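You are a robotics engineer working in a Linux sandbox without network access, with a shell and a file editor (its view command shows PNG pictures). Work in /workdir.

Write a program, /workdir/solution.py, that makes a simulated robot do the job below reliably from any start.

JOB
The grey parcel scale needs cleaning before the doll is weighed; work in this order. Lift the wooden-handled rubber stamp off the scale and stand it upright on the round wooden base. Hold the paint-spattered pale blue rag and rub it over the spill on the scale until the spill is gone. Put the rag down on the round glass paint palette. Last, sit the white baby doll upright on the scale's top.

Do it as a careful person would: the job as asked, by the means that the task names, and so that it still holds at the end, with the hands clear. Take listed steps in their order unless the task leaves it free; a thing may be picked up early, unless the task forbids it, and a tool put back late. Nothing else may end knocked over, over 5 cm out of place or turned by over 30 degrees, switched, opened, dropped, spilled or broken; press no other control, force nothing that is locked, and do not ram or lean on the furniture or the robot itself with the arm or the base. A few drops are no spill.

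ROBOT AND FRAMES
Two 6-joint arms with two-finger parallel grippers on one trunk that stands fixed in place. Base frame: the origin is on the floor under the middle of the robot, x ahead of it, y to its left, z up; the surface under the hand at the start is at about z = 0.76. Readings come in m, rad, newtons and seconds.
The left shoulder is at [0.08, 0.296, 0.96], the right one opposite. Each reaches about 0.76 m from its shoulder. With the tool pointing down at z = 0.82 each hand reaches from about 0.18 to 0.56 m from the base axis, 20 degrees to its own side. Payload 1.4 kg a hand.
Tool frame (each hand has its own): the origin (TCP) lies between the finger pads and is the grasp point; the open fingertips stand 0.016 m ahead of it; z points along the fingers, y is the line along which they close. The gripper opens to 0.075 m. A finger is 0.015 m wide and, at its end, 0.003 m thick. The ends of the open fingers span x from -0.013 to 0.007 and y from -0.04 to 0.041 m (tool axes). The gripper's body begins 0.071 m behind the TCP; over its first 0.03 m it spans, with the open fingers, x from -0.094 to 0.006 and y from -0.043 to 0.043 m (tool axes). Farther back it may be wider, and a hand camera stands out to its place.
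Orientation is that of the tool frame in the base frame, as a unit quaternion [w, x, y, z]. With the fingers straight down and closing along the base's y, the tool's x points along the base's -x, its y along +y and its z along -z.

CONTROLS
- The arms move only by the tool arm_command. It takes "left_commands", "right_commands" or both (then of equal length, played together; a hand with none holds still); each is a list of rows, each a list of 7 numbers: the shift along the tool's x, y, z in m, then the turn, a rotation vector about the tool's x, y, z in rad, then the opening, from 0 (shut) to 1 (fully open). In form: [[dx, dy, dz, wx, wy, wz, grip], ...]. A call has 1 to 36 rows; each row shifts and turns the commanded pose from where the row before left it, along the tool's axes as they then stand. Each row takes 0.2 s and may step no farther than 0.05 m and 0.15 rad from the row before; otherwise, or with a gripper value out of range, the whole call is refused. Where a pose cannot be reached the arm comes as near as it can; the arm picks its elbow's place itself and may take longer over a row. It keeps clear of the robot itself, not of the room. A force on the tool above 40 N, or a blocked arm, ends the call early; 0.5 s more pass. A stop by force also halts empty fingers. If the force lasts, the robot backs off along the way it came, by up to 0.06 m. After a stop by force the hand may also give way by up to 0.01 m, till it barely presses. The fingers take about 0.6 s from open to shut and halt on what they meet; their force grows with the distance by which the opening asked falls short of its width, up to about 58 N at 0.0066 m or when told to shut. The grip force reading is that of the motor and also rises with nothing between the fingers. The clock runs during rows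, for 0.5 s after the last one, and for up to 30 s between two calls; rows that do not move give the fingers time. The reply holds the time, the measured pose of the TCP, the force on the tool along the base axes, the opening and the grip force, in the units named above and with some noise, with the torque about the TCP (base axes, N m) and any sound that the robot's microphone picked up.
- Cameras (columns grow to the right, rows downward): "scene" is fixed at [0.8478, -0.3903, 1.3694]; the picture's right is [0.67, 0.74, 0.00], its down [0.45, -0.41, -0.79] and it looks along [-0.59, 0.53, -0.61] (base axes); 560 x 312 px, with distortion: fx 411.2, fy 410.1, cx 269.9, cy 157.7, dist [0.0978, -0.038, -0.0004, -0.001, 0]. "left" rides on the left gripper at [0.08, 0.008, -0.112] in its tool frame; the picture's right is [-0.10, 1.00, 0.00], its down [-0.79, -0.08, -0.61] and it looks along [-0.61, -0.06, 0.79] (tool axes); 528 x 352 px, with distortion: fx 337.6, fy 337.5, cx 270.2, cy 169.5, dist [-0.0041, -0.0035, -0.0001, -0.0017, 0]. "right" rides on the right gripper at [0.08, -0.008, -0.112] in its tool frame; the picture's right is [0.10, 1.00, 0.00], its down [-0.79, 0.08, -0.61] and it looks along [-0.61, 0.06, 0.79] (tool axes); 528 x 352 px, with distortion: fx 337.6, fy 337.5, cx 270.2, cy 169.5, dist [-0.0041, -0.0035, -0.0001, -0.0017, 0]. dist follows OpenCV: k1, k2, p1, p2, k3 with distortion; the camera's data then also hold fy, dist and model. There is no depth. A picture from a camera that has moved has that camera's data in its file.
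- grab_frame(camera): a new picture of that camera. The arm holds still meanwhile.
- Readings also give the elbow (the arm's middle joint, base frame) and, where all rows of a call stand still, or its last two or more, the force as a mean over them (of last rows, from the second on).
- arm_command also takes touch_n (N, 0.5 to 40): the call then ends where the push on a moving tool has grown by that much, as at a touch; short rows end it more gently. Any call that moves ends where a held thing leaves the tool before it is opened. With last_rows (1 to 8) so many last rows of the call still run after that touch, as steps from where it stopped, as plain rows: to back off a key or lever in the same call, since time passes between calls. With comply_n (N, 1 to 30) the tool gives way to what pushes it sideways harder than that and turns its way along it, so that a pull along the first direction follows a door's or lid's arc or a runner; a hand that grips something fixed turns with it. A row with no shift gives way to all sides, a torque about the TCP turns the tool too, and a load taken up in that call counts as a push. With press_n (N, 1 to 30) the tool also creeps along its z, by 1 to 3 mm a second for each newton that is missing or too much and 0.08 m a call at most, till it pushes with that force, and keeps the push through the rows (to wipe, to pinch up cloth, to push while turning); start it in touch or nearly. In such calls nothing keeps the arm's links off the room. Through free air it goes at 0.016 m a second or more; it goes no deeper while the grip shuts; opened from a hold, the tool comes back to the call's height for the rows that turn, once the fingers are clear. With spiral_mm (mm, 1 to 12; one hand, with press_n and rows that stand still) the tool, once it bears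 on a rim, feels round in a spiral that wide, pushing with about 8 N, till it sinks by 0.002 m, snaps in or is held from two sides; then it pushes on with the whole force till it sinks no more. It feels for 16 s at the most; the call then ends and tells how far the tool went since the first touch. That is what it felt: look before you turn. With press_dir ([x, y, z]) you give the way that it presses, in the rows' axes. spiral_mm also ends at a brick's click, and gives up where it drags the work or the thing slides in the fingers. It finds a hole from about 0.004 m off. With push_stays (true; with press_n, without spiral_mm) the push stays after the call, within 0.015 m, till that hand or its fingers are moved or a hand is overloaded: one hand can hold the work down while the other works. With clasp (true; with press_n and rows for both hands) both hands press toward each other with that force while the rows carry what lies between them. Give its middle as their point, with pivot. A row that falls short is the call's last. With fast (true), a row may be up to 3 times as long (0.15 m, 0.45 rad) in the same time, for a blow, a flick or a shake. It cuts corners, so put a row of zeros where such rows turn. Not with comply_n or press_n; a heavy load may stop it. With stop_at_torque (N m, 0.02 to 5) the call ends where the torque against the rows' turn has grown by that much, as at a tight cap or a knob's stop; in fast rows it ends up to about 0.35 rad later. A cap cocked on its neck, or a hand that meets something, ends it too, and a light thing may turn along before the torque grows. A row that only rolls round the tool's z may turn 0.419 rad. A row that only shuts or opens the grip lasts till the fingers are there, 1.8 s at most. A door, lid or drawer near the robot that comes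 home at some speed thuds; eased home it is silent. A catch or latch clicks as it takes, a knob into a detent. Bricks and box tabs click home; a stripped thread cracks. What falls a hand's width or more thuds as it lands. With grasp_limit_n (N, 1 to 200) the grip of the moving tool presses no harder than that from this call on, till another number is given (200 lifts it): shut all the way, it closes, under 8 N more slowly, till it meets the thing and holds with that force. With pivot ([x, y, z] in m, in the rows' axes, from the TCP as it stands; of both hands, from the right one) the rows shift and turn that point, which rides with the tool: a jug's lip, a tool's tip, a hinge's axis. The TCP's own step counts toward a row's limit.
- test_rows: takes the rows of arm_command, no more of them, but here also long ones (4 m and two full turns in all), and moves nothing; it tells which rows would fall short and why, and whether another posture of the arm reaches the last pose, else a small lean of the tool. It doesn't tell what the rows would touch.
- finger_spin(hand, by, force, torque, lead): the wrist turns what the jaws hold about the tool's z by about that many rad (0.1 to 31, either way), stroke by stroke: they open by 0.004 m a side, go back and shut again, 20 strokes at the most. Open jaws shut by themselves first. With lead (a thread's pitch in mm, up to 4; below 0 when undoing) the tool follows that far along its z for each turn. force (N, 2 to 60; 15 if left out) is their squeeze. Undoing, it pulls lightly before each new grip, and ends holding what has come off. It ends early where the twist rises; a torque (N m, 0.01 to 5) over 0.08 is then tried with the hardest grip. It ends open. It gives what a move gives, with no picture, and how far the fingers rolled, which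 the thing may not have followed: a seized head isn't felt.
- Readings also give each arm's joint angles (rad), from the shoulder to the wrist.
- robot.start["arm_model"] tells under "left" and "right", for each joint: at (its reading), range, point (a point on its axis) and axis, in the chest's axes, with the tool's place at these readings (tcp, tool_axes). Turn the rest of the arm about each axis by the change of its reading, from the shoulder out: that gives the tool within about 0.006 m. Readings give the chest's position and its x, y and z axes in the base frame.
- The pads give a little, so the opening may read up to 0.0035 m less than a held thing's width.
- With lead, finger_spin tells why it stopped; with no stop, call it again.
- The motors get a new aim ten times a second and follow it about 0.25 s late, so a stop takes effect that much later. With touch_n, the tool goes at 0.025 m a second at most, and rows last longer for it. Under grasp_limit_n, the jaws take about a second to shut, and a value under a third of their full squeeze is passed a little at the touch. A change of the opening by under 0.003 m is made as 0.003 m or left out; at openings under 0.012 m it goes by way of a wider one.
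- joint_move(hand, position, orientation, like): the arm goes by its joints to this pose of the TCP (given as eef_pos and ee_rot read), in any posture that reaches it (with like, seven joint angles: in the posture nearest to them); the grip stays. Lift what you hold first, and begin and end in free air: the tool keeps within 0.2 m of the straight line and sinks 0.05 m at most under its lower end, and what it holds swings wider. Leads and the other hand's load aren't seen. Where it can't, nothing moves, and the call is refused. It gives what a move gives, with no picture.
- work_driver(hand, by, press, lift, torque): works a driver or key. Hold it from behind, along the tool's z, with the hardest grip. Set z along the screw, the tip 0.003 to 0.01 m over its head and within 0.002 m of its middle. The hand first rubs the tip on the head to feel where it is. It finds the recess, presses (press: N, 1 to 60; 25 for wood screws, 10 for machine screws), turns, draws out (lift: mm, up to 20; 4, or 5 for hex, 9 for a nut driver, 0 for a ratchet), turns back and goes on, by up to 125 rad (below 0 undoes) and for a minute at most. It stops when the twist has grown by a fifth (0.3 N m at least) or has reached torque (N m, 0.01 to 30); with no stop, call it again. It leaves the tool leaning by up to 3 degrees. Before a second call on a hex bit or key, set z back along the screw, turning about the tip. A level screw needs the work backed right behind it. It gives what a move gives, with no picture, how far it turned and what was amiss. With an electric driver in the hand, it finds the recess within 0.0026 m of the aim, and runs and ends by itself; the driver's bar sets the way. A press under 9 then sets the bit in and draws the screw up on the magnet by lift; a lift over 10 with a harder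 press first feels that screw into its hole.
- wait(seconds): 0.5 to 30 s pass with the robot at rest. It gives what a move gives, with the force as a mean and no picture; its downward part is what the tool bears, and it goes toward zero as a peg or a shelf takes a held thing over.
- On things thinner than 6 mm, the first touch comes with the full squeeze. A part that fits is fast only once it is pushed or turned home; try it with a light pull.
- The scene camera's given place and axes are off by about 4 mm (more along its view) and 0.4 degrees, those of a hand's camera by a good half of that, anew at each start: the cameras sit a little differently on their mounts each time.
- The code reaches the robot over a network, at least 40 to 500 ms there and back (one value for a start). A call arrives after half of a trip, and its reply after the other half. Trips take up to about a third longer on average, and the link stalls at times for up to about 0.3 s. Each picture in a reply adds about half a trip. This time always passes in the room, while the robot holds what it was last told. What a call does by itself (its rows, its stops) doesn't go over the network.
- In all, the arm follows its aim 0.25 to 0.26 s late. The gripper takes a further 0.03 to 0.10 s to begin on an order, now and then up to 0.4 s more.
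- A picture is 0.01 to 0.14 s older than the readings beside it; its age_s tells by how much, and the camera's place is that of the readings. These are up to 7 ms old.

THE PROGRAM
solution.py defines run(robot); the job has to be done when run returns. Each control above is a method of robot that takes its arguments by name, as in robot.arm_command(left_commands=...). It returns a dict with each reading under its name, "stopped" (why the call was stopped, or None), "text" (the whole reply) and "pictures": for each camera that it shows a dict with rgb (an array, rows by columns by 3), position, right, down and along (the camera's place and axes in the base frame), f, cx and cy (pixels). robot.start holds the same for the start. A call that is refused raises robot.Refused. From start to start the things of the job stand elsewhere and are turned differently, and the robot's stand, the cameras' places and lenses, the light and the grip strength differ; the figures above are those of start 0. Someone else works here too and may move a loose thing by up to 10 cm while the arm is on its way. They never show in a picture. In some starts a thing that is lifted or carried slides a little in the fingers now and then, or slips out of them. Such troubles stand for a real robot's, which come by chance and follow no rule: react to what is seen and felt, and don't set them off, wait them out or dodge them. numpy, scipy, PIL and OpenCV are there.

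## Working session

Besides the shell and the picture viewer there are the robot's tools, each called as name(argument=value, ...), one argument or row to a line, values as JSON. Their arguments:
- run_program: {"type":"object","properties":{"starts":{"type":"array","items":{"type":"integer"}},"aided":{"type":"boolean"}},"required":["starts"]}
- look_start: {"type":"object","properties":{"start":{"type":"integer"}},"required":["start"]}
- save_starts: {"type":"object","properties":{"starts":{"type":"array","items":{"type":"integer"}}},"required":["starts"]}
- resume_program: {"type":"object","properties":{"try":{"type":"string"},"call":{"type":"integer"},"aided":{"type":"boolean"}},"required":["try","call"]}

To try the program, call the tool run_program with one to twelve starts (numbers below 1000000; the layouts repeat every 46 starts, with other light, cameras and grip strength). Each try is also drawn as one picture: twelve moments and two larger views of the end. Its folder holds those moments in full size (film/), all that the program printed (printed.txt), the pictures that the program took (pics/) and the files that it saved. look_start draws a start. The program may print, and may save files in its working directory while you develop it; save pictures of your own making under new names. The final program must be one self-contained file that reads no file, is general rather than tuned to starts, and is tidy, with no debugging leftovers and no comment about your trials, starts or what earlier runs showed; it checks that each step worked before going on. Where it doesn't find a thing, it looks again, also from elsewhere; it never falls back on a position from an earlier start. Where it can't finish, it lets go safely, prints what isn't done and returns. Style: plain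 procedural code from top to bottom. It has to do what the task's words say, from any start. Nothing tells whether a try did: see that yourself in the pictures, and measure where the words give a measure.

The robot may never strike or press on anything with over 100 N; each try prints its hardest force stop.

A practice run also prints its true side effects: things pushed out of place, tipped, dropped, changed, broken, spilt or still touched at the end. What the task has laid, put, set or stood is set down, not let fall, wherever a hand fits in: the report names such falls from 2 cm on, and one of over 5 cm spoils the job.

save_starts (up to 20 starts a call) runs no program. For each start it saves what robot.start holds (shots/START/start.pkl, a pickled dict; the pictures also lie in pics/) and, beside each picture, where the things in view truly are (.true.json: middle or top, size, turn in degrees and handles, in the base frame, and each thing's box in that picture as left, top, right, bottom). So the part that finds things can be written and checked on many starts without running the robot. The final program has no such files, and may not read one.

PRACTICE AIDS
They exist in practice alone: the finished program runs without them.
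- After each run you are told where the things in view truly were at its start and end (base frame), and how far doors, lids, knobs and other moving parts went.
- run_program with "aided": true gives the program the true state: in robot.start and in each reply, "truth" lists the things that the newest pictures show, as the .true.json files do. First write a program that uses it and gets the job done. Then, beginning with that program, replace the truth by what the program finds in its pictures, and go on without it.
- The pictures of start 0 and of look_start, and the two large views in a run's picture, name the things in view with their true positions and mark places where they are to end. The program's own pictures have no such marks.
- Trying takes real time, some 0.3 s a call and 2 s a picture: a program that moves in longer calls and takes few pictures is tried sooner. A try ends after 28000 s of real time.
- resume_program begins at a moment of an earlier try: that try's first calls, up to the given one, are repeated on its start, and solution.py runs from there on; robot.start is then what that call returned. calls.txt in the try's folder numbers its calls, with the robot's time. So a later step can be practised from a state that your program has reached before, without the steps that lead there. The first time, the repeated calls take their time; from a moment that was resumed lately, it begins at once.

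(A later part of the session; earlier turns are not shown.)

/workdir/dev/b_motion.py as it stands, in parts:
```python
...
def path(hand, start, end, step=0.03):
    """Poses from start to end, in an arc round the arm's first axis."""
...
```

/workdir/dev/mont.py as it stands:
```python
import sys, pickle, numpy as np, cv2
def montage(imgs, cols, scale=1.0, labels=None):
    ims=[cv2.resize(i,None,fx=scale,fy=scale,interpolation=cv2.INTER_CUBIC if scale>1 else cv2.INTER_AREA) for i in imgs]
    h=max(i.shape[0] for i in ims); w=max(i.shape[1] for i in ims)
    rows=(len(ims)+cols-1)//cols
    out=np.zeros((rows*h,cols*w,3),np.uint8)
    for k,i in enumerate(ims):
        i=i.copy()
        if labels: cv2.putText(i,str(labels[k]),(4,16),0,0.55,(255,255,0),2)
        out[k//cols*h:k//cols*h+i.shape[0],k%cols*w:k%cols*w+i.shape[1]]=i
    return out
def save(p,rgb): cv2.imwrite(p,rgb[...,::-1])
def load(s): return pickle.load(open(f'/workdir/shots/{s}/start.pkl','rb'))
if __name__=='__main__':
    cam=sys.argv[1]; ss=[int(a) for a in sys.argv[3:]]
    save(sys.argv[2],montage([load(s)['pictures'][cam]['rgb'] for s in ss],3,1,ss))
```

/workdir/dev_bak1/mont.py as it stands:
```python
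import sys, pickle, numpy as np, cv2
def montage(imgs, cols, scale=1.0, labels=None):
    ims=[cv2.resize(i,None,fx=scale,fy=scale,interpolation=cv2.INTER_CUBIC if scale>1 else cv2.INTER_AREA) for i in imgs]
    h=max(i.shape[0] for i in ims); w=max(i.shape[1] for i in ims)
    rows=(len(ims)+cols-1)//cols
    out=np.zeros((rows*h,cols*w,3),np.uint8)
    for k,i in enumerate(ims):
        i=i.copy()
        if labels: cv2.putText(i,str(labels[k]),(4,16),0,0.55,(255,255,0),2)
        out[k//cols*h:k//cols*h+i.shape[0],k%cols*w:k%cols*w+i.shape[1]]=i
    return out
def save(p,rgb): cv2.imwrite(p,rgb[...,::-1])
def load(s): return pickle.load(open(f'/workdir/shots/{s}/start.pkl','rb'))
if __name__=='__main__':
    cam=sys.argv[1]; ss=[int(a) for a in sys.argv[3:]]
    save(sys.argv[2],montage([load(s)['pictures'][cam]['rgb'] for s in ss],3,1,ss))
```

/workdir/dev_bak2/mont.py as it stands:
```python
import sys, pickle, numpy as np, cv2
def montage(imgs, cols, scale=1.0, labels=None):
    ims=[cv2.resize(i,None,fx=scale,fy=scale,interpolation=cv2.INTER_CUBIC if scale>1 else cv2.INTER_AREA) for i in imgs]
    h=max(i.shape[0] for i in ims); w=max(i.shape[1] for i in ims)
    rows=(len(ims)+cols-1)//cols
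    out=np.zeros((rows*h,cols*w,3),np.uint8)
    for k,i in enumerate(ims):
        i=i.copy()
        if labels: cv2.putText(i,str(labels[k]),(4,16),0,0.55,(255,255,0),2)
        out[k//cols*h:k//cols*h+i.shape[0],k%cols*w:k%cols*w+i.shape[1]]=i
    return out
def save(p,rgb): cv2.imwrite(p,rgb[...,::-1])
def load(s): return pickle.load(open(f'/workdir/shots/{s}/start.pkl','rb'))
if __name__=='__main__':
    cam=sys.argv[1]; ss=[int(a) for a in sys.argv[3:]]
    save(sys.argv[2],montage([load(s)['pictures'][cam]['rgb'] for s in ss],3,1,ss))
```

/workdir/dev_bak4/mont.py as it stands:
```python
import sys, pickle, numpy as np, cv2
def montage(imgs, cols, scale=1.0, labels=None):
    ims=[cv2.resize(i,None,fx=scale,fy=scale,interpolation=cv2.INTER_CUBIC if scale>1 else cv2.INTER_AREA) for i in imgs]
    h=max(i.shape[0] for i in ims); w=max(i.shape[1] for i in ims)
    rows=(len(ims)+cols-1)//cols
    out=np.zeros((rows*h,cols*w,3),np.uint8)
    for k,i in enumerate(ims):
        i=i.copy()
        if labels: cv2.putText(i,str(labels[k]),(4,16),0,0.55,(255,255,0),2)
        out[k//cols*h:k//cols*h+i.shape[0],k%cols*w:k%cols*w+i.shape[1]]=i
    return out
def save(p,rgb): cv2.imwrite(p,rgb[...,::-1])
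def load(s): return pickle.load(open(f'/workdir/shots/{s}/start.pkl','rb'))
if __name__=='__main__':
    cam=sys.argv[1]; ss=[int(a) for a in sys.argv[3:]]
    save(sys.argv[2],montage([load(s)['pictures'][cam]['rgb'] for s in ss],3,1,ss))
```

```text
truly, at the start (base frame, m): rubber stamp middle [0.405, 0.058, 0.817], turned 165.0 degrees; display base top [0.536, -0.153, 0.771], turned -4.0 degrees; paint rag middle [0.303, 0.308, 0.761], its own corners [[0.193, 0.401, 0.761], [0.208, 0.204, 0.761], [0.406, 0.218, 0.761], [0.391, 0.415, 0.761]], 100% lying open; glass lid palette middle [0.513, 0.311, 0.768], turned 101.0 degrees; baby doll middle [0.288, -0.154, 0.795], turned 50.0 degrees; parcel scale pan top [0.348, 0.07, 0.778], turned -90.0 degrees; doll head middle [0.286, -0.153, 0.86], turned to 0.0 degrees (shut 0.0, open 90.0); doll right arm middle [0.296, -0.116, 0.805], turned to -0.0 degrees (shut 0.0, open 60.0); doll right leg middle [0.281, -0.114, 0.771], turned to 0.0 degrees (shut 0.0, open 80.0); doll left leg middle [0.248, -0.153, 0.771], turned to -0.0 degrees (shut 0.0, open 80.0); parcel scale tare button middle [0.244, 0.015, 0.779], slid to -0.0 (shut 0.0, open 0.002); parcel scale middle [0.33, 0.07, 0.769], turned -90.0 degrees; display base middle [0.536, -0.153, 0.766], turned -4.0 degrees; silicone finger cap middle [0.498, 0.457, 0.767], turned 161.0 degrees; silicone finger cap middle [0.55, 0.473, 0.767], turned -137.0 degrees; moss bag middle [0.579, 0.04, 0.77]
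truly, at the end (base frame, m): rubber stamp middle [0.526, -0.157, 0.811], turned 136.0 degrees; display base top [0.536, -0.153, 0.771], turned -4.0 degrees; paint rag middle [0.521, 0.333, 0.787], its own corners [[0.491, 0.361, 0.773], [0.489, 0.34, 0.775], [0.548, 0.274, 0.773], [0.547, 0.287, 0.774]], 22% lying open; glass lid palette middle [0.513, 0.311, 0.768], turned 101.0 degrees; baby doll middle [0.348, 0.069, 0.813], turned 69.0 degrees; parcel scale pan top [0.348, 0.07, 0.778], turned -90.0 degrees; silicone finger cap middle [0.498, 0.457, 0.767], turned 161.0 degrees; silicone finger cap middle [0.55, 0.473, 0.767], turned -137.0 degrees; doll right arm middle [0.343, 0.108, 0.823], turned to -0.0 degrees (shut 0.0, open 60.0); doll right leg middle [0.328, 0.104, 0.789], turned to 0.0 degrees (shut 0.0, open 80.0); doll head middle [0.346, 0.069, 0.878], turned to 0.0 degrees (shut 0.0, open 90.0); silicone finger cap middle [0.58, 0.551, 0.767], turned -161.0 degrees; parcel scale middle [0.33, 0.07, 0.769], turned -90.0 degrees; doll left leg middle [0.31, 0.056, 0.789], turned to 0.0 degrees (shut 0.0, open 80.0); doll left arm middle [0.318, 0.043, 0.823], turned to -0.0 degrees (shut 0.0, open 60.0)
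truly, parts that move: doll head turns from 0 (shut) to 90 (open) degrees: 0 at the start, 0 to 0 on the way, 0 at the end; doll right arm turns from 0 (shut) to 60 (open) degrees: -0 at the start, -0 to -0 on the way, -0 at the end; doll right leg turns from 0 (shut) to 80 (open) degrees: 0 at the start, 0 to 0 on the way, 0 at the end; doll left leg turns from 0 (shut) to 80 (open) degrees: -0 at the start, -0 to -0 on the way, 0 at the end; parcel scale tare button slides from 0 (shut) to 2 (open) mm: -0 at the start, -0 to -0 on the way, -0 at the end; doll left arm turns from 0 (shut) to 60 (open) degrees: -0 at the start, -0 to -0 on the way, -0 at the end; glue gun trigger turns from 0 (shut) to 17 (open) degrees: -0 at the start, -0 to -0 on the way, -0 at the end
Done: find the things
Done: stand the stamp on the wooden base
Done: wipe the spill off the scale
Done: put the rag on the palette
Done: sit the doll on the scale

start 39: the program ran to its end; ended at 250 s after 186 calls; force stops 0; side effects: none; picture: runs/034_start39/film.png
truly, at the start (base frame, m): rubber stamp middle [0.354, 0.161, 0.817], turned -1.0 degrees; display base top [0.573, -0.046, 0.771], turned -84.0 degrees; paint rag middle [0.253, 0.408, 0.761], its own corners [[0.143, 0.501, 0.761], [0.158, 0.304, 0.761], [0.356, 0.318, 0.761], [0.341, 0.515, 0.761]], 100% lying open; glass lid palette middle [0.489, 0.428, 0.768], turned 0.0 degrees; baby doll middle [0.379, -0.117, 0.795], turned -101.0 degrees; parcel scale pan top [0.298, 0.17, 0.778], turned -90.0 degrees; doll head middle [0.381, -0.117, 0.86], turned to 0.0 degrees (shut 0.0, open 90.0); parcel scale middle [0.28, 0.17, 0.769], turned -90.0 degrees; doll left arm middle [0.403, -0.086,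 0.805], turned to -0.0 degrees (shut 0.0, open 60.0); doll left leg middle [0.414, -0.098, 0.771], turned to -0.0 degrees (shut 0.0, open 80.0); doll right arm middle [0.391, -0.155, 0.805], turned to -0.0 degrees (shut 0.0, open 60.0); doll right leg middle [0.405, -0.148, 0.771], turned to -0.0 degrees (shut 0.0, open 80.0); moss bag middle [0.529, 0.14, 0.77]; silicone finger cap middle [0.448, 0.557, 0.767], turned 161.0 degrees; glue trimming middle [0.602, 0.238, 0.761], its own corners [[0.588, 0.25, 0.761], [0.603, 0.232, 0.761], [0.614, 0.23, 0.761], [0.616, 0.237, 0.761]], 100% lying open; display base middle [0.573, -0.046, 0.766], turned -84.0 degrees
truly, at the end (base frame, m): rubber stamp middle [0.574, -0.058, 0.811], turned 2.0 degrees; display base top [0.573, -0.046, 0.771], turned -84.0 degrees; paint rag middle [0.486, 0.431, 0.787], its own corners [[0.507, 0.424, 0.78], [0.441, 0.397, 0.774], [0.462, 0.443, 0.775], [0.555, 0.474, 0.769]], 25% lying open; glass lid palette middle [0.489, 0.428, 0.768], turned 0.0 degrees; baby doll middle [0.304, 0.172, 0.813], turned -68.0 degrees; doll left arm middle [0.308, 0.211, 0.823], turned to -0.0 degrees (shut 0.0, open 60.0); doll head middle [0.306, 0.172, 0.878], turned to -0.0 degrees (shut 0.0, open 90.0); doll left leg middle [0.323, 0.207, 0.789], turned to 0.0 degrees (shut 0.0, open 80.0); silicone finger cap middle [0.448, 0.557, 0.767], turned 161.0 degrees; parcel scale middle [0.28, 0.17, 0.769], turned -90.0 degrees; doll right arm middle [0.334, 0.146, 0.823], turned to -0.0 degrees (shut 0.0, open 60.0); doll right leg middle [0.342, 0.16, 0.789], turned to 0.0 degrees (shut 0.0, open 80.0); silicone finger cap middle [0.5, 0.573, 0.767], turned -137.0 degrees; silicone finger cap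 middle [0.53, 0.651, 0.767], turned -161.0 degrees
truly, parts that move: doll head turns from 0 (shut) to 90 (open) degrees: 0 at the start, 0 to 0 on the way, -0 at the end; doll left arm turns from 0 (shut) to 60 (open) degrees: -0 at the start, -0 to -0 on the way, -0 at the end; doll left leg turns from 0 (shut) to 80 (open) degrees: -0 at the start, -0 to -0 on the way, 0 at the end; doll right arm turns from 0 (shut) to 60 (open) degrees: -0 at the start, -0 to -0 on the way, -0 at the end; doll right leg turns from 0 (shut) to 80 (open) degrees: -0 at the start, -0 to -0 on the way, 0 at the end; parcel scale tare button slides from 0 (shut) to 2 (open) mm: -0 at the start, -0 to -0 on the way, -0 at the end; glue gun trigger turns from 0 (shut) to 17 (open) degrees: -0 at the start, -0 to -0 on the way, -0 at the end
Done: find the things
Done: stand the stamp on the wooden base
Done: wipe the spill off the scale
Done: put the rag on the palette
Done: sit the doll on the scale

start 40: the program ran to its end; ended at 227 s after 162 calls; force stops 0; side effects: none; picture: runs/034_start40/film.png
truly, at the start (base frame, m): rubber stamp middle [0.335, 0.127, 0.817], turned -160.0 degrees; display base top [0.479, -0.129, 0.771], turned -176.0 degrees; paint rag middle [0.253, 0.358, 0.761], its own corners [[0.143, 0.451, 0.761], [0.158, 0.254, 0.761], [0.356, 0.268, 0.761], [0.341, 0.465, 0.761]], 100% lying open; glass lid palette middle [0.501, 0.32, 0.768], turned 174.0 degrees; baby doll middle [0.33, -0.08, 0.795], turned -141.0 degrees; parcel scale pan top [0.298, 0.12, 0.778], turned -90.0 degrees; doll head middle [0.331, -0.082, 0.86], turned to -0.0 degrees (shut 0.0, open 90.0); doll left arm middle [0.368, -0.072, 0.805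], turned to -0.0 degrees (shut 0.0, open 60.0); parcel scale tare button middle [0.194, 0.065, 0.779], slid to -0.0 (shut 0.0, open 0.002); doll right arm middle [0.315, -0.116, 0.805], turned to -0.0 degrees (shut 0.0, open 60.0); parcel scale middle [0.28, 0.12, 0.769], turned -90.0 degrees; doll left leg middle [0.369, -0.088, 0.771], turned to -0.0 degrees (shut 0.0, open 80.0); doll right leg middle [0.33, -0.12, 0.771], turned to -0.0 degrees (shut 0.0, open 80.0); display base middle [0.479, -0.129, 0.766], turned -176.0 degrees; moss bag middle [0.529, 0.09, 0.77]; silicone finger cap middle [0.448, 0.507, 0.767], turned 161.0 degrees
truly, at the end (base frame, m): rubber stamp middle [0.484, -0.127, 0.811], turned 167.0 degrees; display base top [0.479, -0.129, 0.771], turned -176.0 degrees; paint rag middle [0.504, 0.32, 0.788], its own corners [[0.531, 0.353, 0.774], [0.496, 0.279, 0.777], [0.466, 0.291, 0.775], [0.519, 0.376, 0.774]], 24% lying open; glass lid palette middle [0.501, 0.32, 0.768], turned 174.0 degrees; baby doll middle [0.33, -0.08, 0.795], turned -141.0 degrees; parcel scale pan top [0.298, 0.12, 0.778], turned -90.0 degrees; silicone finger cap middle [0.448, 0.507, 0.767], turned 161.0 degrees; silicone finger cap middle [0.5, 0.523, 0.767], turned -137.0 degrees; parcel scale middle [0.28, 0.12, 0.769], turned -90.0 degrees; doll right arm middle [0.315, -0.116, 0.805], turned to -0.0 degrees (shut 0.0, open 60.0); silicone finger cap middle [0.53, 0.601, 0.767], turned -161.0 degrees; doll head middle [0.331, -0.082, 0.86], turned to -0.0 degrees (shut 0.0, open 90.0); doll right leg middle [0.33, -0.12, 0.771], turned to -0.0 degrees (shut 0.0, open 80.0); parcel scale tare button middle [0.194, 0.065, 0.779], slid to -0.0 (shut 0.0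, open 0.002)
truly, parts that move: doll head turns from 0 (shut) to 90 (open) degrees: -0 at the start, -0 to -0 on the way, -0 at the end; doll left arm turns from 0 (shut) to 60 (open) degrees: -0 at the start, -0 to -0 on the way, -0 at the end; parcel scale tare button slides from 0 (shut) to 2 (open) mm: -0 at the start, -0 to -0 on the way, -0 at the end; doll right arm turns from 0 (shut) to 60 (open) degrees: -0 at the start, -0 to -0 on the way, -0 at the end; doll left leg turns from 0 (shut) to 80 (open) degrees: -0 at the start, -0 to -0 on the way, -0 at the end; doll right leg turns from 0 (shut) to 80 (open) degrees: -0 at the start, -0 to -0 on the way, -0 at the end; glue gun trigger turns from 0 (shut) to 17 (open) degrees: -0 at the start, -0 to -0 on the way, -0 at the end
Done: find the things
Done: stand the stamp on the wooden base
Done: wipe the spill off the scale
Done: put the rag on the palette
Not done: sit the doll on the scale

start 41: the program ran to its end; ended at 253 s after 180 calls; force stops 0; side effects: none; picture: runs/034_start41/film.png
truly, at the start (base frame, m): rubber stamp middle [0.41, 0.104, 0.817], turned 82.0 degrees; display base top [0.461, -0.085, 0.771], turned -15.0 degrees; paint rag middle [0.303, 0.358, 0.761], its own corners [[0.193, 0.451, 0.761], [0.208, 0.254, 0.761], [0.406, 0.268, 0.761], [0.391, 0.465, 0.761]], 100% lying open; glass lid palette middle [0.524, 0.335, 0.768], turned 64.0 degrees; baby doll middle [0.247, -0.066, 0.795], turned -172.0 degrees; parcel scale pan top [0.348, 0.12, 0.778], turned -90.0 degrees; doll head middle [0.247, -0.068, 0.86], turned to -0.0 degrees (shut 0.0, open 90.0); doll left arm middle [0.284, -0.08, 0.805], turned to -0.0 degrees (shut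 0.0, open 60.0); doll left leg middle [0.276, -0.093, 0.771], turned to 0.0 degrees (shut 0.0, open 80.0); parcel scale tare button middle [0.244, 0.065, 0.779], slid to -0.0 (shut 0.0, open 0.002); parcel scale middle [0.33, 0.12, 0.769], turned -90.0 degrees; display base middle [0.461, -0.085, 0.766], turned -15.0 degrees; moss bag middle [0.579, 0.09, 0.77]; silicone finger cap middle [0.498, 0.507, 0.767], turned 161.0 degrees
truly, at the end (base frame, m): rubber stamp middle [0.454, -0.09, 0.811], turned 61.0 degrees; display base top [0.461, -0.085, 0.771], turned -15.0 degrees; paint rag middle [0.523, 0.345, 0.787], its own corners [[0.448, 0.339, 0.769], [0.499, 0.338, 0.78], [0.552, 0.348, 0.775], [0.575, 0.335, 0.775]], 26% lying open; glass lid palette middle [0.524, 0.335, 0.768], turned 64.0 degrees; baby doll middle [0.348, 0.117, 0.813], turned -167.0 degrees; parcel scale pan top [0.348, 0.12, 0.778], turned -90.0 degrees; silicone finger cap middle [0.498, 0.507, 0.767], turned 161.0 degrees; doll head middle [0.348, 0.115, 0.878], turned to -0.0 degrees (shut 0.0, open 90.0); silicone finger cap middle [0.55, 0.523, 0.767], turned -137.0 degrees; parcel scale middle [0.33, 0.12, 0.769], turned -90.0 degrees; doll left arm middle [0.386, 0.107, 0.823], turned to -0.0 degrees (shut 0.0, open 60.0); doll left leg middle [0.379, 0.093, 0.789], turned to 0.0 degrees (shut 0.0, open 80.0); parcel scale tare button middle [0.244, 0.065, 0.779], slid to -0.0 (shut 0.0, open 0.002); silicone finger cap middle [0.58, 0.601, 0.767], turned -161.0 degrees
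truly, parts that move: doll head turns from 0 (shut) to 90 (open) degrees: -0 at the start, -0 to -0 on the way, -0 at the end; doll left arm turns from 0 (shut) to 60 (open) degrees: -0 at the start, -0 to -0 on the way, -0 at the end; doll left leg turns from 0 (shut) to 80 (open) degrees: 0 at the start, 0 to 0 on the way, 0 at the end; parcel scale tare button slides from 0 (shut) to 2 (open) mm: -0 at the start, -0 to -0 on the way, -0 at the end; doll right arm turns from 0 (shut) to 60 (open) degrees: -0 at the start, -0 to -0 on the way, -0 at the end; doll right leg turns from 0 (shut) to 80 (open) degrees: 0 at the start, 0 to 0 on the way, 0 at the end
Done: find the things
Done: stand the stamp on the wooden base
Done: wipe the spill off the scale
Done: put the rag on the palette
Done: sit the doll on the scale

start 42: the program ran to its end; ended at 249 s after 192 calls; force stops 0; side effects: none; picture: runs/034_start42/film.png
truly, at the start (base frame, m): rubber stamp middle [0.353, 0.183, 0.817], turned -52.0 degrees; display base top [0.401, -0.019, 0.771], turned 114.0 degrees; paint rag middle [0.253, 0.408, 0.761], its own corners [[0.143, 0.501, 0.761], [0.158, 0.304, 0.761], [0.356, 0.318, 0.761], [0.341, 0.515, 0.761]], 100% lying open; glass lid palette middle [0.48, 0.391, 0.768], turned -121.0 degrees; baby doll middle [0.29, -0.157, 0.795], turned 136.0 degrees; parcel scale pan top [0.298, 0.17, 0.778], turned -90.0 degrees; parcel scale tare button middle [0.194, 0.115, 0.779], slid to -0.0 (shut 0.0, open 0.002); doll head middle [0.289, -0.158, 0.86], turned to -0.0 degrees (shut 0.0, open 90.0); doll right arm middle [0.252, -0.146, 0.805], turned to -0.0 degrees (shut 0.0, open 60.0); parcel scale middle [0.28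, 0.17, 0.769], turned -90.0 degrees; display base middle [0.401, -0.019, 0.766], turned 114.0 degrees; doll right leg middle [0.25, -0.161, 0.771], turned to 0.0 degrees (shut 0.0, open 80.0); doll left arm middle [0.302, -0.194, 0.805], turned to -0.0 degrees (shut 0.0, open 60.0); doll left leg middle [0.286, -0.197, 0.771], turned to -0.0 degrees (shut 0.0, open 80.0); silicone finger cap middle [0.448, 0.557, 0.767], turned 161.0 degrees; moss bag middle [0.529, 0.14, 0.77]
truly, at the end (base frame, m): rubber stamp middle [0.399, -0.02, 0.811], turned -86.0 degrees; display base top [0.401, -0.019, 0.771], turned 114.0 degrees; paint rag middle [0.484, 0.379, 0.787], its own corners [[0.521, 0.371, 0.777], [0.451, 0.354, 0.774], [0.437, 0.386, 0.774], [0.535, 0.397, 0.773]], 23% lying open; glass lid palette middle [0.48, 0.391, 0.768], turned -121.0 degrees; baby doll middle [0.306, 0.176, 0.813], turned 165.0 degrees; doll head middle [0.306, 0.174, 0.878], turned to -0.1 degrees (shut 0.0, open 90.0); doll right arm middle [0.268, 0.168, 0.823], turned to -0.0 degrees (shut 0.0, open 60.0); parcel scale middle [0.28, 0.17, 0.769], turned -90.0 degrees; doll left arm middle [0.335, 0.15, 0.823], turned to -0.0 degrees (shut 0.0, open 60.0); doll right leg middle [0.274, 0.153, 0.789], turned to 0.0 degrees (shut 0.0, open 80.0); silicone finger cap middle [0.448, 0.557, 0.767], turned 161.0 degrees; doll left leg middle [0.323, 0.14, 0.789], turned to 0.0 degrees (shut 0.0, open 80.0); parcel scale tare button middle [0.194, 0.115, 0.779], slid to -0.0 (shut 0.0, open 0.002); silicone finger cap middle [0.5, 0.573, 0.767], turned -137.0 degrees; silicone finger cap middle [0.53, 0.651, 0.767], turned -161.0 degrees
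truly, parts that move: parcel scale tare button slides from 0 (shut) to 2 (open) mm: -0 at the start, -0 to -0 on the way, -0 at the end; doll head turns from 0 (shut) to 90 (open) degrees: -0 at the start, -0.1 to -0 on the way, -0.1 at the end; doll right arm turns from 0 (shut) to 60 (open) degrees: -0 at the start, -0 to -0 on the way, -0 at the end; doll right leg turns from 0 (shut) to 80 (open) degrees: 0 at the start, 0 to 0 on the way, 0 at the end; doll left arm turns from 0 (shut) to 60 (open) degrees: -0 at the start, -0 to -0 on the way, -0 at the end; doll left leg turns from 0 (shut) to 80 (open) degrees: -0 at the start, -0 to -0 on the way, 0 at the end; glue gun trigger turns from 0 (shut) to 17 (open) degrees: -0 at the start, -0 to -0 on the way, -0 at the end
Done: find the things
Done: stand the stamp on the wooden base
Done: wipe the spill off the scale
Done: put the rag on the palette
Done: sit the doll on the scale

start 43: the program ran to its end; ended at 259 s after 189 calls; force stops 0; side effects: none; picture: runs/034_start43/film.png
truly, at the start (base frame, m): rubber stamp middle [0.383, 0.182, 0.817], turned -83.0 degrees; display base top [0.576, -0.009, 0.771], turned 125.0 degrees; paint rag middle [0.303, 0.408, 0.761], its own corners [[0.193, 0.501, 0.761], [0.208, 0.304, 0.761], [0.406, 0.318, 0.761], [0.391, 0.515, 0.761]], 100% lying open; glass lid palette middle [0.545, 0.379, 0.768], turned -24.0 degrees; baby doll middle [0.362, -0.041, 0.795], turned -32.0 degrees; parcel scale pan top [0.348, 0.17, 0.778], turned -90.0 degrees; doll head middle [0.363, -0.039, 0.86], turned to -0.0 degrees (shut 0.0, open 90.0); doll left arm middle [0.342, -0.007, 0.805], turned to -0.0 degrees (shut 0.0, open 60.0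); doll left leg middle [0.357, -0.001, 0.771], turned to -0.0 degrees (shut 0.0, open 80.0); doll right arm middle [0.401, -0.044, 0.805], turned to -0.0 degrees (shut 0.0, open 60.0); parcel scale tare button middle [0.244, 0.115, 0.779], slid to -0.0 (shut 0.0, open 0.002); doll right leg middle [0.4, -0.028, 0.771], turned to -0.0 degrees (shut 0.0, open 80.0); parcel scale middle [0.33, 0.17, 0.769], turned -90.0 degrees; display base middle [0.576, -0.009, 0.766], turned 125.0 degrees; silicone finger cap middle [0.498, 0.557, 0.767], turned 161.0 degrees; moss bag middle [0.579, 0.14, 0.77]
truly, at the end (base frame, m): rubber stamp middle [0.578, -0.011, 0.811], turned -108.0 degrees; display base top [0.576, -0.009, 0.771], turned 125.0 degrees; paint rag middle [0.552, 0.362, 0.788], its own corners [[0.48, 0.391, 0.771], [0.545, 0.347, 0.775], [0.583, 0.357, 0.774], [0.586, 0.421, 0.772]], 23% lying open; glass lid palette middle [0.545, 0.379, 0.768], turned -24.0 degrees; baby doll middle [0.351, 0.176, 0.813], turned -14.0 degrees; parcel scale pan top [0.348, 0.17, 0.778], turned -90.0 degrees; doll left arm middle [0.322, 0.202, 0.823], turned to -0.0 degrees (shut 0.0, open 60.0); doll head middle [0.351, 0.178, 0.878], turned to -0.0 degrees (shut 0.0, open 90.0); doll left leg middle [0.334, 0.212, 0.789], turned to 0.0 degrees (shut 0.0, open 80.0); doll right arm middle [0.389, 0.185, 0.823], turned to -0.0 degrees (shut 0.0, open 60.0); doll right leg middle [0.383, 0.2, 0.789], turned to 0.0 degrees (shut 0.0, open 80.0); parcel scale middle [0.33, 0.17, 0.769], turned -90.0 degrees; silicone finger cap middle [0.498, 0.557, 0.767], turned 161.0 degrees; silicone finger cap middle [0.55, 0.573, 0.767], turned -137.0 degrees
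truly, parts that move: doll head turns from 0 (shut) to 90 (open) degrees: -0 at the start, -0 to -0 on the way, -0 at the end; doll left arm turns from 0 (shut) to 60 (open) degrees: -0 at the start, -0 to -0 on the way, -0 at the end; doll left leg turns from 0 (shut) to 80 (open) degrees: -0 at the start, -0 to -0 on the way, 0 at the end; doll right arm turns from 0 (shut) to 60 (open) degrees: -0 at the start, -0 to -0 on the way, -0 at the end; parcel scale tare button slides from 0 (shut) to 2 (open) mm: -0 at the start, -0 to -0 on the way, -0 at the end; doll right leg turns from 0 (shut) to 80 (open) degrees: -0 at the start, -0 to -0 on the way, 0 at the end; glue gun trigger turns from 0 (shut) to 17 (open) degrees: -0 at the start, -0 to -0 on the way, -0 at the end; glue gun switch slides from 0 (shut) to 8 (open) mm: 8 at the start, 8 to 8 on the way, 8 at the end
Done: find the things
Done: stand the stamp on the wooden base
Done: wipe the spill off the scale
Done: put the rag on the palette
Done: sit the doll on the scale
```

```bash
cd /workdir; tail -26 runs/034_start40/calls.txt | tr '\n' ';'; ls runs/034_start40/pics | grep png | tail -14 | tr '\n' ' '; python - <<'EOF'
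import sys,glob; sys.path.insert(0,'dev')
from mont import *
from PIL import Image
import numpy as np
F=sorted(glob.glob('/workdir/runs/034_start40/pics/*.png'))[-9:]
save('/workdir/dev/m2.png',montage([np.array(Image.open(f).convert('RGB')) for f in F],3,0.72,[f.split('/')[-1] for f in F]))
EOF
```

```text
137 198.6 s arm_command;138 198.7 s grab_frame;139 200.9 s arm_command;140 201.0 s grab_frame;141 201.9 s test_rows;142 203.3 s arm_command;143 203.5 s grab_frame;144 206.0 s arm_command;145 206.2 s grab_frame;146 208.4 s arm_command;147 208.5 s grab_frame;148 209.4 s test_rows;149 212.3 s arm_command;150 212.5 s grab_frame;151 214.4 s arm_command;152 214.6 s grab_frame;153 216.7 s arm_command;154 216.8 s grab_frame;155 217.7 s test_rows;156 220.0 s arm_command;157 220.1 s grab_frame;158 222.0 s arm_command;159 222.2 s grab_frame;160 224.3 s arm_command;161 224.4 s grab_frame;162 227.0 s arm_command;155_left.png 159_right.png 161_right.png 163_right.png 166_right.png 169_right.png 171_right.png 173_right.png 177_right.png 179_right.png 181_right.png 184_right.png 186_right.png 189_right.png 
```

View /workdir/dev/m2.png

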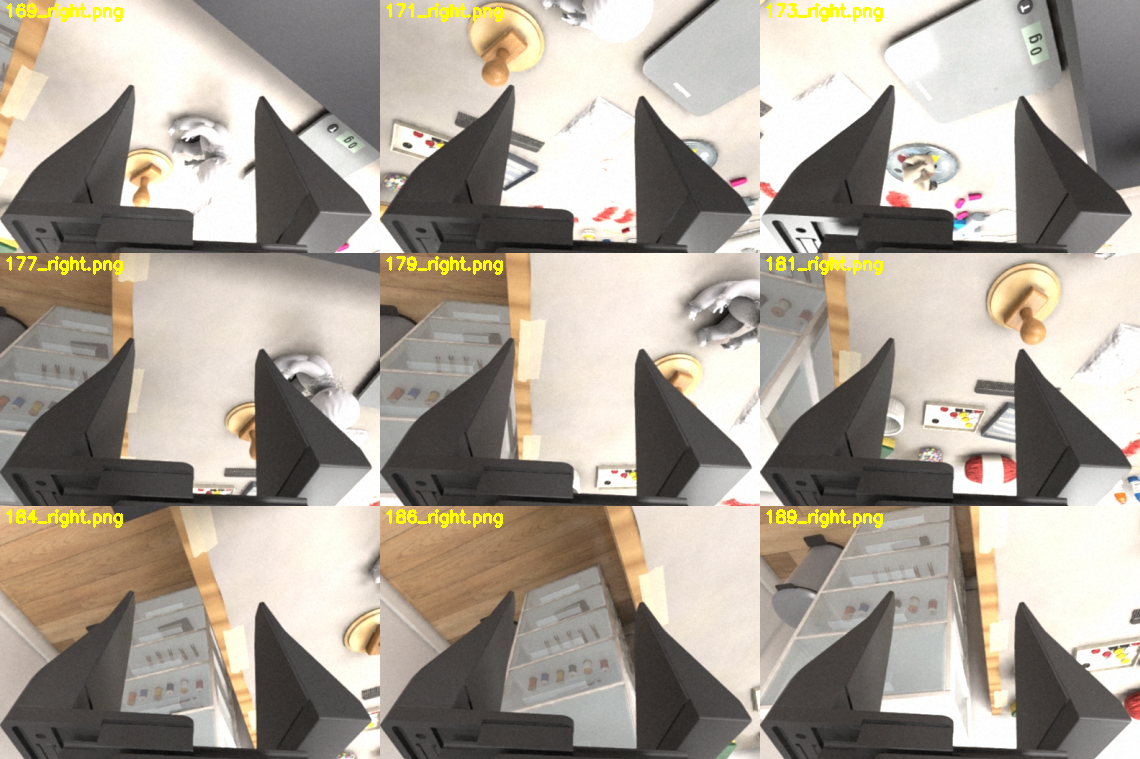

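```bash
cd /workdir; ls dev; wc -l dev/*.py solution.py; cat dev/a_head.py
```

```text
a_head.py
b_motion.py
b_pinch.py
bias.pkl
build.sh
c_vision.py
clean.py
d_job.py
data.py
ed.py
f_drop2.py
f_dropdata.py
f_mv.py
f_rag.py
f_res.py
f_sw.py
f_tp.py
f_up.py
feat.pkl
geo.py
gt.pkl
gt.py
gtall.py
heaps.pkl
kin.py
lib0.py
m1.png
m2.png
mk_pinch.py
mont.py
off.py
p1_motion.py
p2_vision.py
p3_aided.py
pick.py
q1_motion.py
show.py
stats.py
t_cal.py
t_circ.py
t_col.py
t_det.py
t_err.py
t_feat.py
t_gr.py
t_head.py
t_heap.py
t_hp.py
t_hp2.py
t_hp3.py
t_kin2.py
t_lean.py
t_ly.py
t_ly2.py
t_over.py
t_pal.py
t_pal2.py
t_place.py
t_size.py
t_spill.py
t_up.py
t_up2.py
t_vis.py
v_ball.py
v_end.py
v_fit.py
v_heap.py
v_lay.py
v_ly.py
z_log.py
    67 dev/a_head.py
   240 dev/b_motion.py
    12 dev/b_pinch.py
   370 dev/c_vision.py
  1107 dev/clean.py
   430 dev/d_job.py
    15 dev/data.py
     5 dev/ed.py
    31 dev/f_drop2.py
    23 dev/f_dropdata.py
    42 dev/f_mv.py
    23 dev/f_rag.py
    27 dev/f_res.py
    49 dev/f_sw.py
    28 dev/f_tp.py
    22 dev/f_up.py
    22 dev/geo.py
    77 dev/gt.py
     8 dev/gtall.py
    32 dev/kin.py
    45 dev/lib0.py
    11 dev/mk_pinch.py
    16 dev/mont.py
    22 dev/off.py
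   228 dev/p1_motion.py
   297 dev/p2_vision.py
   116 dev/p3_aided.py
     6 dev/pick.py
   243 dev/q1_motion.py
    10 dev/show.py
    22 dev/stats.py
    17 dev/t_cal.py
    20 dev/t_circ.py
    13 dev/t_col.py
    34 dev/t_det.py
    16 dev/t_err.py
    36 dev/t_feat.py
    11 dev/t_gr.py
    23 dev/t_head.py
    20 dev/t_heap.py
    25 dev/t_hp.py
    42 dev/t_hp2.py
    16 dev/t_hp3.py
    20 dev/t_kin2.py
    17 dev/t_lean.py
    23 dev/t_ly.py
    23 dev/t_ly2.py
    19 dev/t_over.py
    23 dev/t_pal.py
    21 dev/t_pal2.py
    23 dev/t_place.py
    19 dev/t_size.py
    10 dev/t_spill.py
    16 dev/t_up.py
    23 dev/t_up2.py
    19 dev/t_vis.py
    14 dev/v_ball.py
    15 dev/v_end.py
    14 dev/v_fit.py
    13 dev/v_heap.py
    15 dev/v_lay.py
     9 dev/v_ly.py
    73 dev/z_log.py
  1107 solution.py
  5435 total
"""Clean the parcel scale and sit the doll on it.

Order of work: stamp from the scale to the wooden base, wipe the spill with the rag,
rag to the palette, doll onto the scale.  Lengths are in metres, in the base frame.
A thing's place is (x, y, z, yaw): that of its top, or of the stamp's knob or the doll's head.
"""
import functools
import itertools

import cv2
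import numpy as np
from scipy.optimize import least_squares
from scipy.spatial.transform import Rotation

UP = np.array([0.0, 0.0, 1.0])
HANDS = ("left", "right")

# The flat things.
TABLE = 0.76
TOPS = {"scale": TABLE + 0.018, "base": TABLE + 0.012, "palette": TABLE + 0.013, "rag": TABLE + 0.002}
RADII = {"scale": 0.085, "base": 0.049, "palette": 0.085, "rag": 0.099}
SYMMETRY = {"scale": 2 * np.pi, "rag": np.pi / 2}
SCALE_HALF = np.array([0.110, 0.085])
PAN = np.array([0.018, 0.0, 0.0])                     # middle of the weighing top, in the scale's axes
RUB_HALF = 0.058                                      # the fingers stay this near to that middle
DISPLAY, BUTTON = (-0.085, 0.0), (-0.086, -0.054)

# The tall things are held by a ball: the stamp's knob, the doll's head.
BALLS = {"stamp": 0.0155, "doll": 0.0285}
STANDS = {"stamp": 0.061, "doll": 0.100}              # the ball's middle over the thing's foot
NECKS = {"stamp": 0.2, "doll": 0.35}                  # radii under that middle where the neck begins
GRIPS = {"stamp": (0.023, 0.039), "doll": (0.044, 0.070), "rag": (0.001, 0.011)}      # openings when held
# What hangs under the TCP when a thing is held, as rings: (radius, height).
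LOADS = {"stamp": [(0.015, 0.012), (0.035, -0.04), (0.035, -0.061)],
         "doll": [(0.028, 0.015), (0.065, -0.04), (0.075, -0.1)],
         "rag": [(0.03, 0.0), (0.045, -0.06), (0.045, -0.125)]}

# Where a hand that holds one of them sees its target from: so far short of it, so far beside it.
OUTLOOKS = {"stamp": [(0.10, 0.13), (0.05, 0.12), (0.15, 0.17)], "doll": [(0.15, 0.09), (0.20, 0.12), (0.11, 0.07)]}

# Vision.
CELL = 0.003                                          # of top views
FAINT_EDGE = 0.01
TRUST = {"scale": 60, "base": 8, "palette": 8, "rag": 2, "stamp": 12, "doll": 5}   # weight of an outline
GOOD = {"scale": 0.7, "base": 0.82, "palette": 0.75, "rag": 0.55, "stamp": 0.92, "doll": 0.72}
FAIR = {"scale": 0.56, "base": 0.62, "palette": 0.38, "rag": 0.45}      # will do where a part is hidden

# The robot.
TRAVEL_HEIGHT = 0.945                                 # the whole hand is higher than the doll here
SLAB_FRONT, SLAB_TOP = 0.16, 0.855                    # of the slab that carries the arms
PAD_X = -0.003                                        # the middle of the finger pads, along the tool's x
WRIST = np.array([-0.044, 0.0, -0.240])               # the wrist's pitch joint, in tool axes
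REACH = 0.5                                           # from shoulder to wrist, short of a stretched arm
LEANS = np.radians([0, 8, 16, 22, 28, 34, 40, 46, 52, 58, -10, -20])
TWISTS = (0.0, 0.3, -0.3, 0.6, -0.6, 0.9, -0.9)       # of the hand against the arm's heading
MARGINS = (0.018, 0.003)                              # room wanted, room needed

robot = None
now = {}            # newest readings
grip = {}           # opening last asked of each hand
held = {}           # what each hand holds
pivot = {}          # each arm's upright first axis
bias = {}           # each calibrated hand's true axes in its read axes, and its true place less the read one
tints = {}          # the table's colour in each camera's pictures
things = {}         # each thing's place when last seen
overview = {}       # each thing's place when last seen by the scene camera
crumpled = set()    # the rag, once it has been pinched
```

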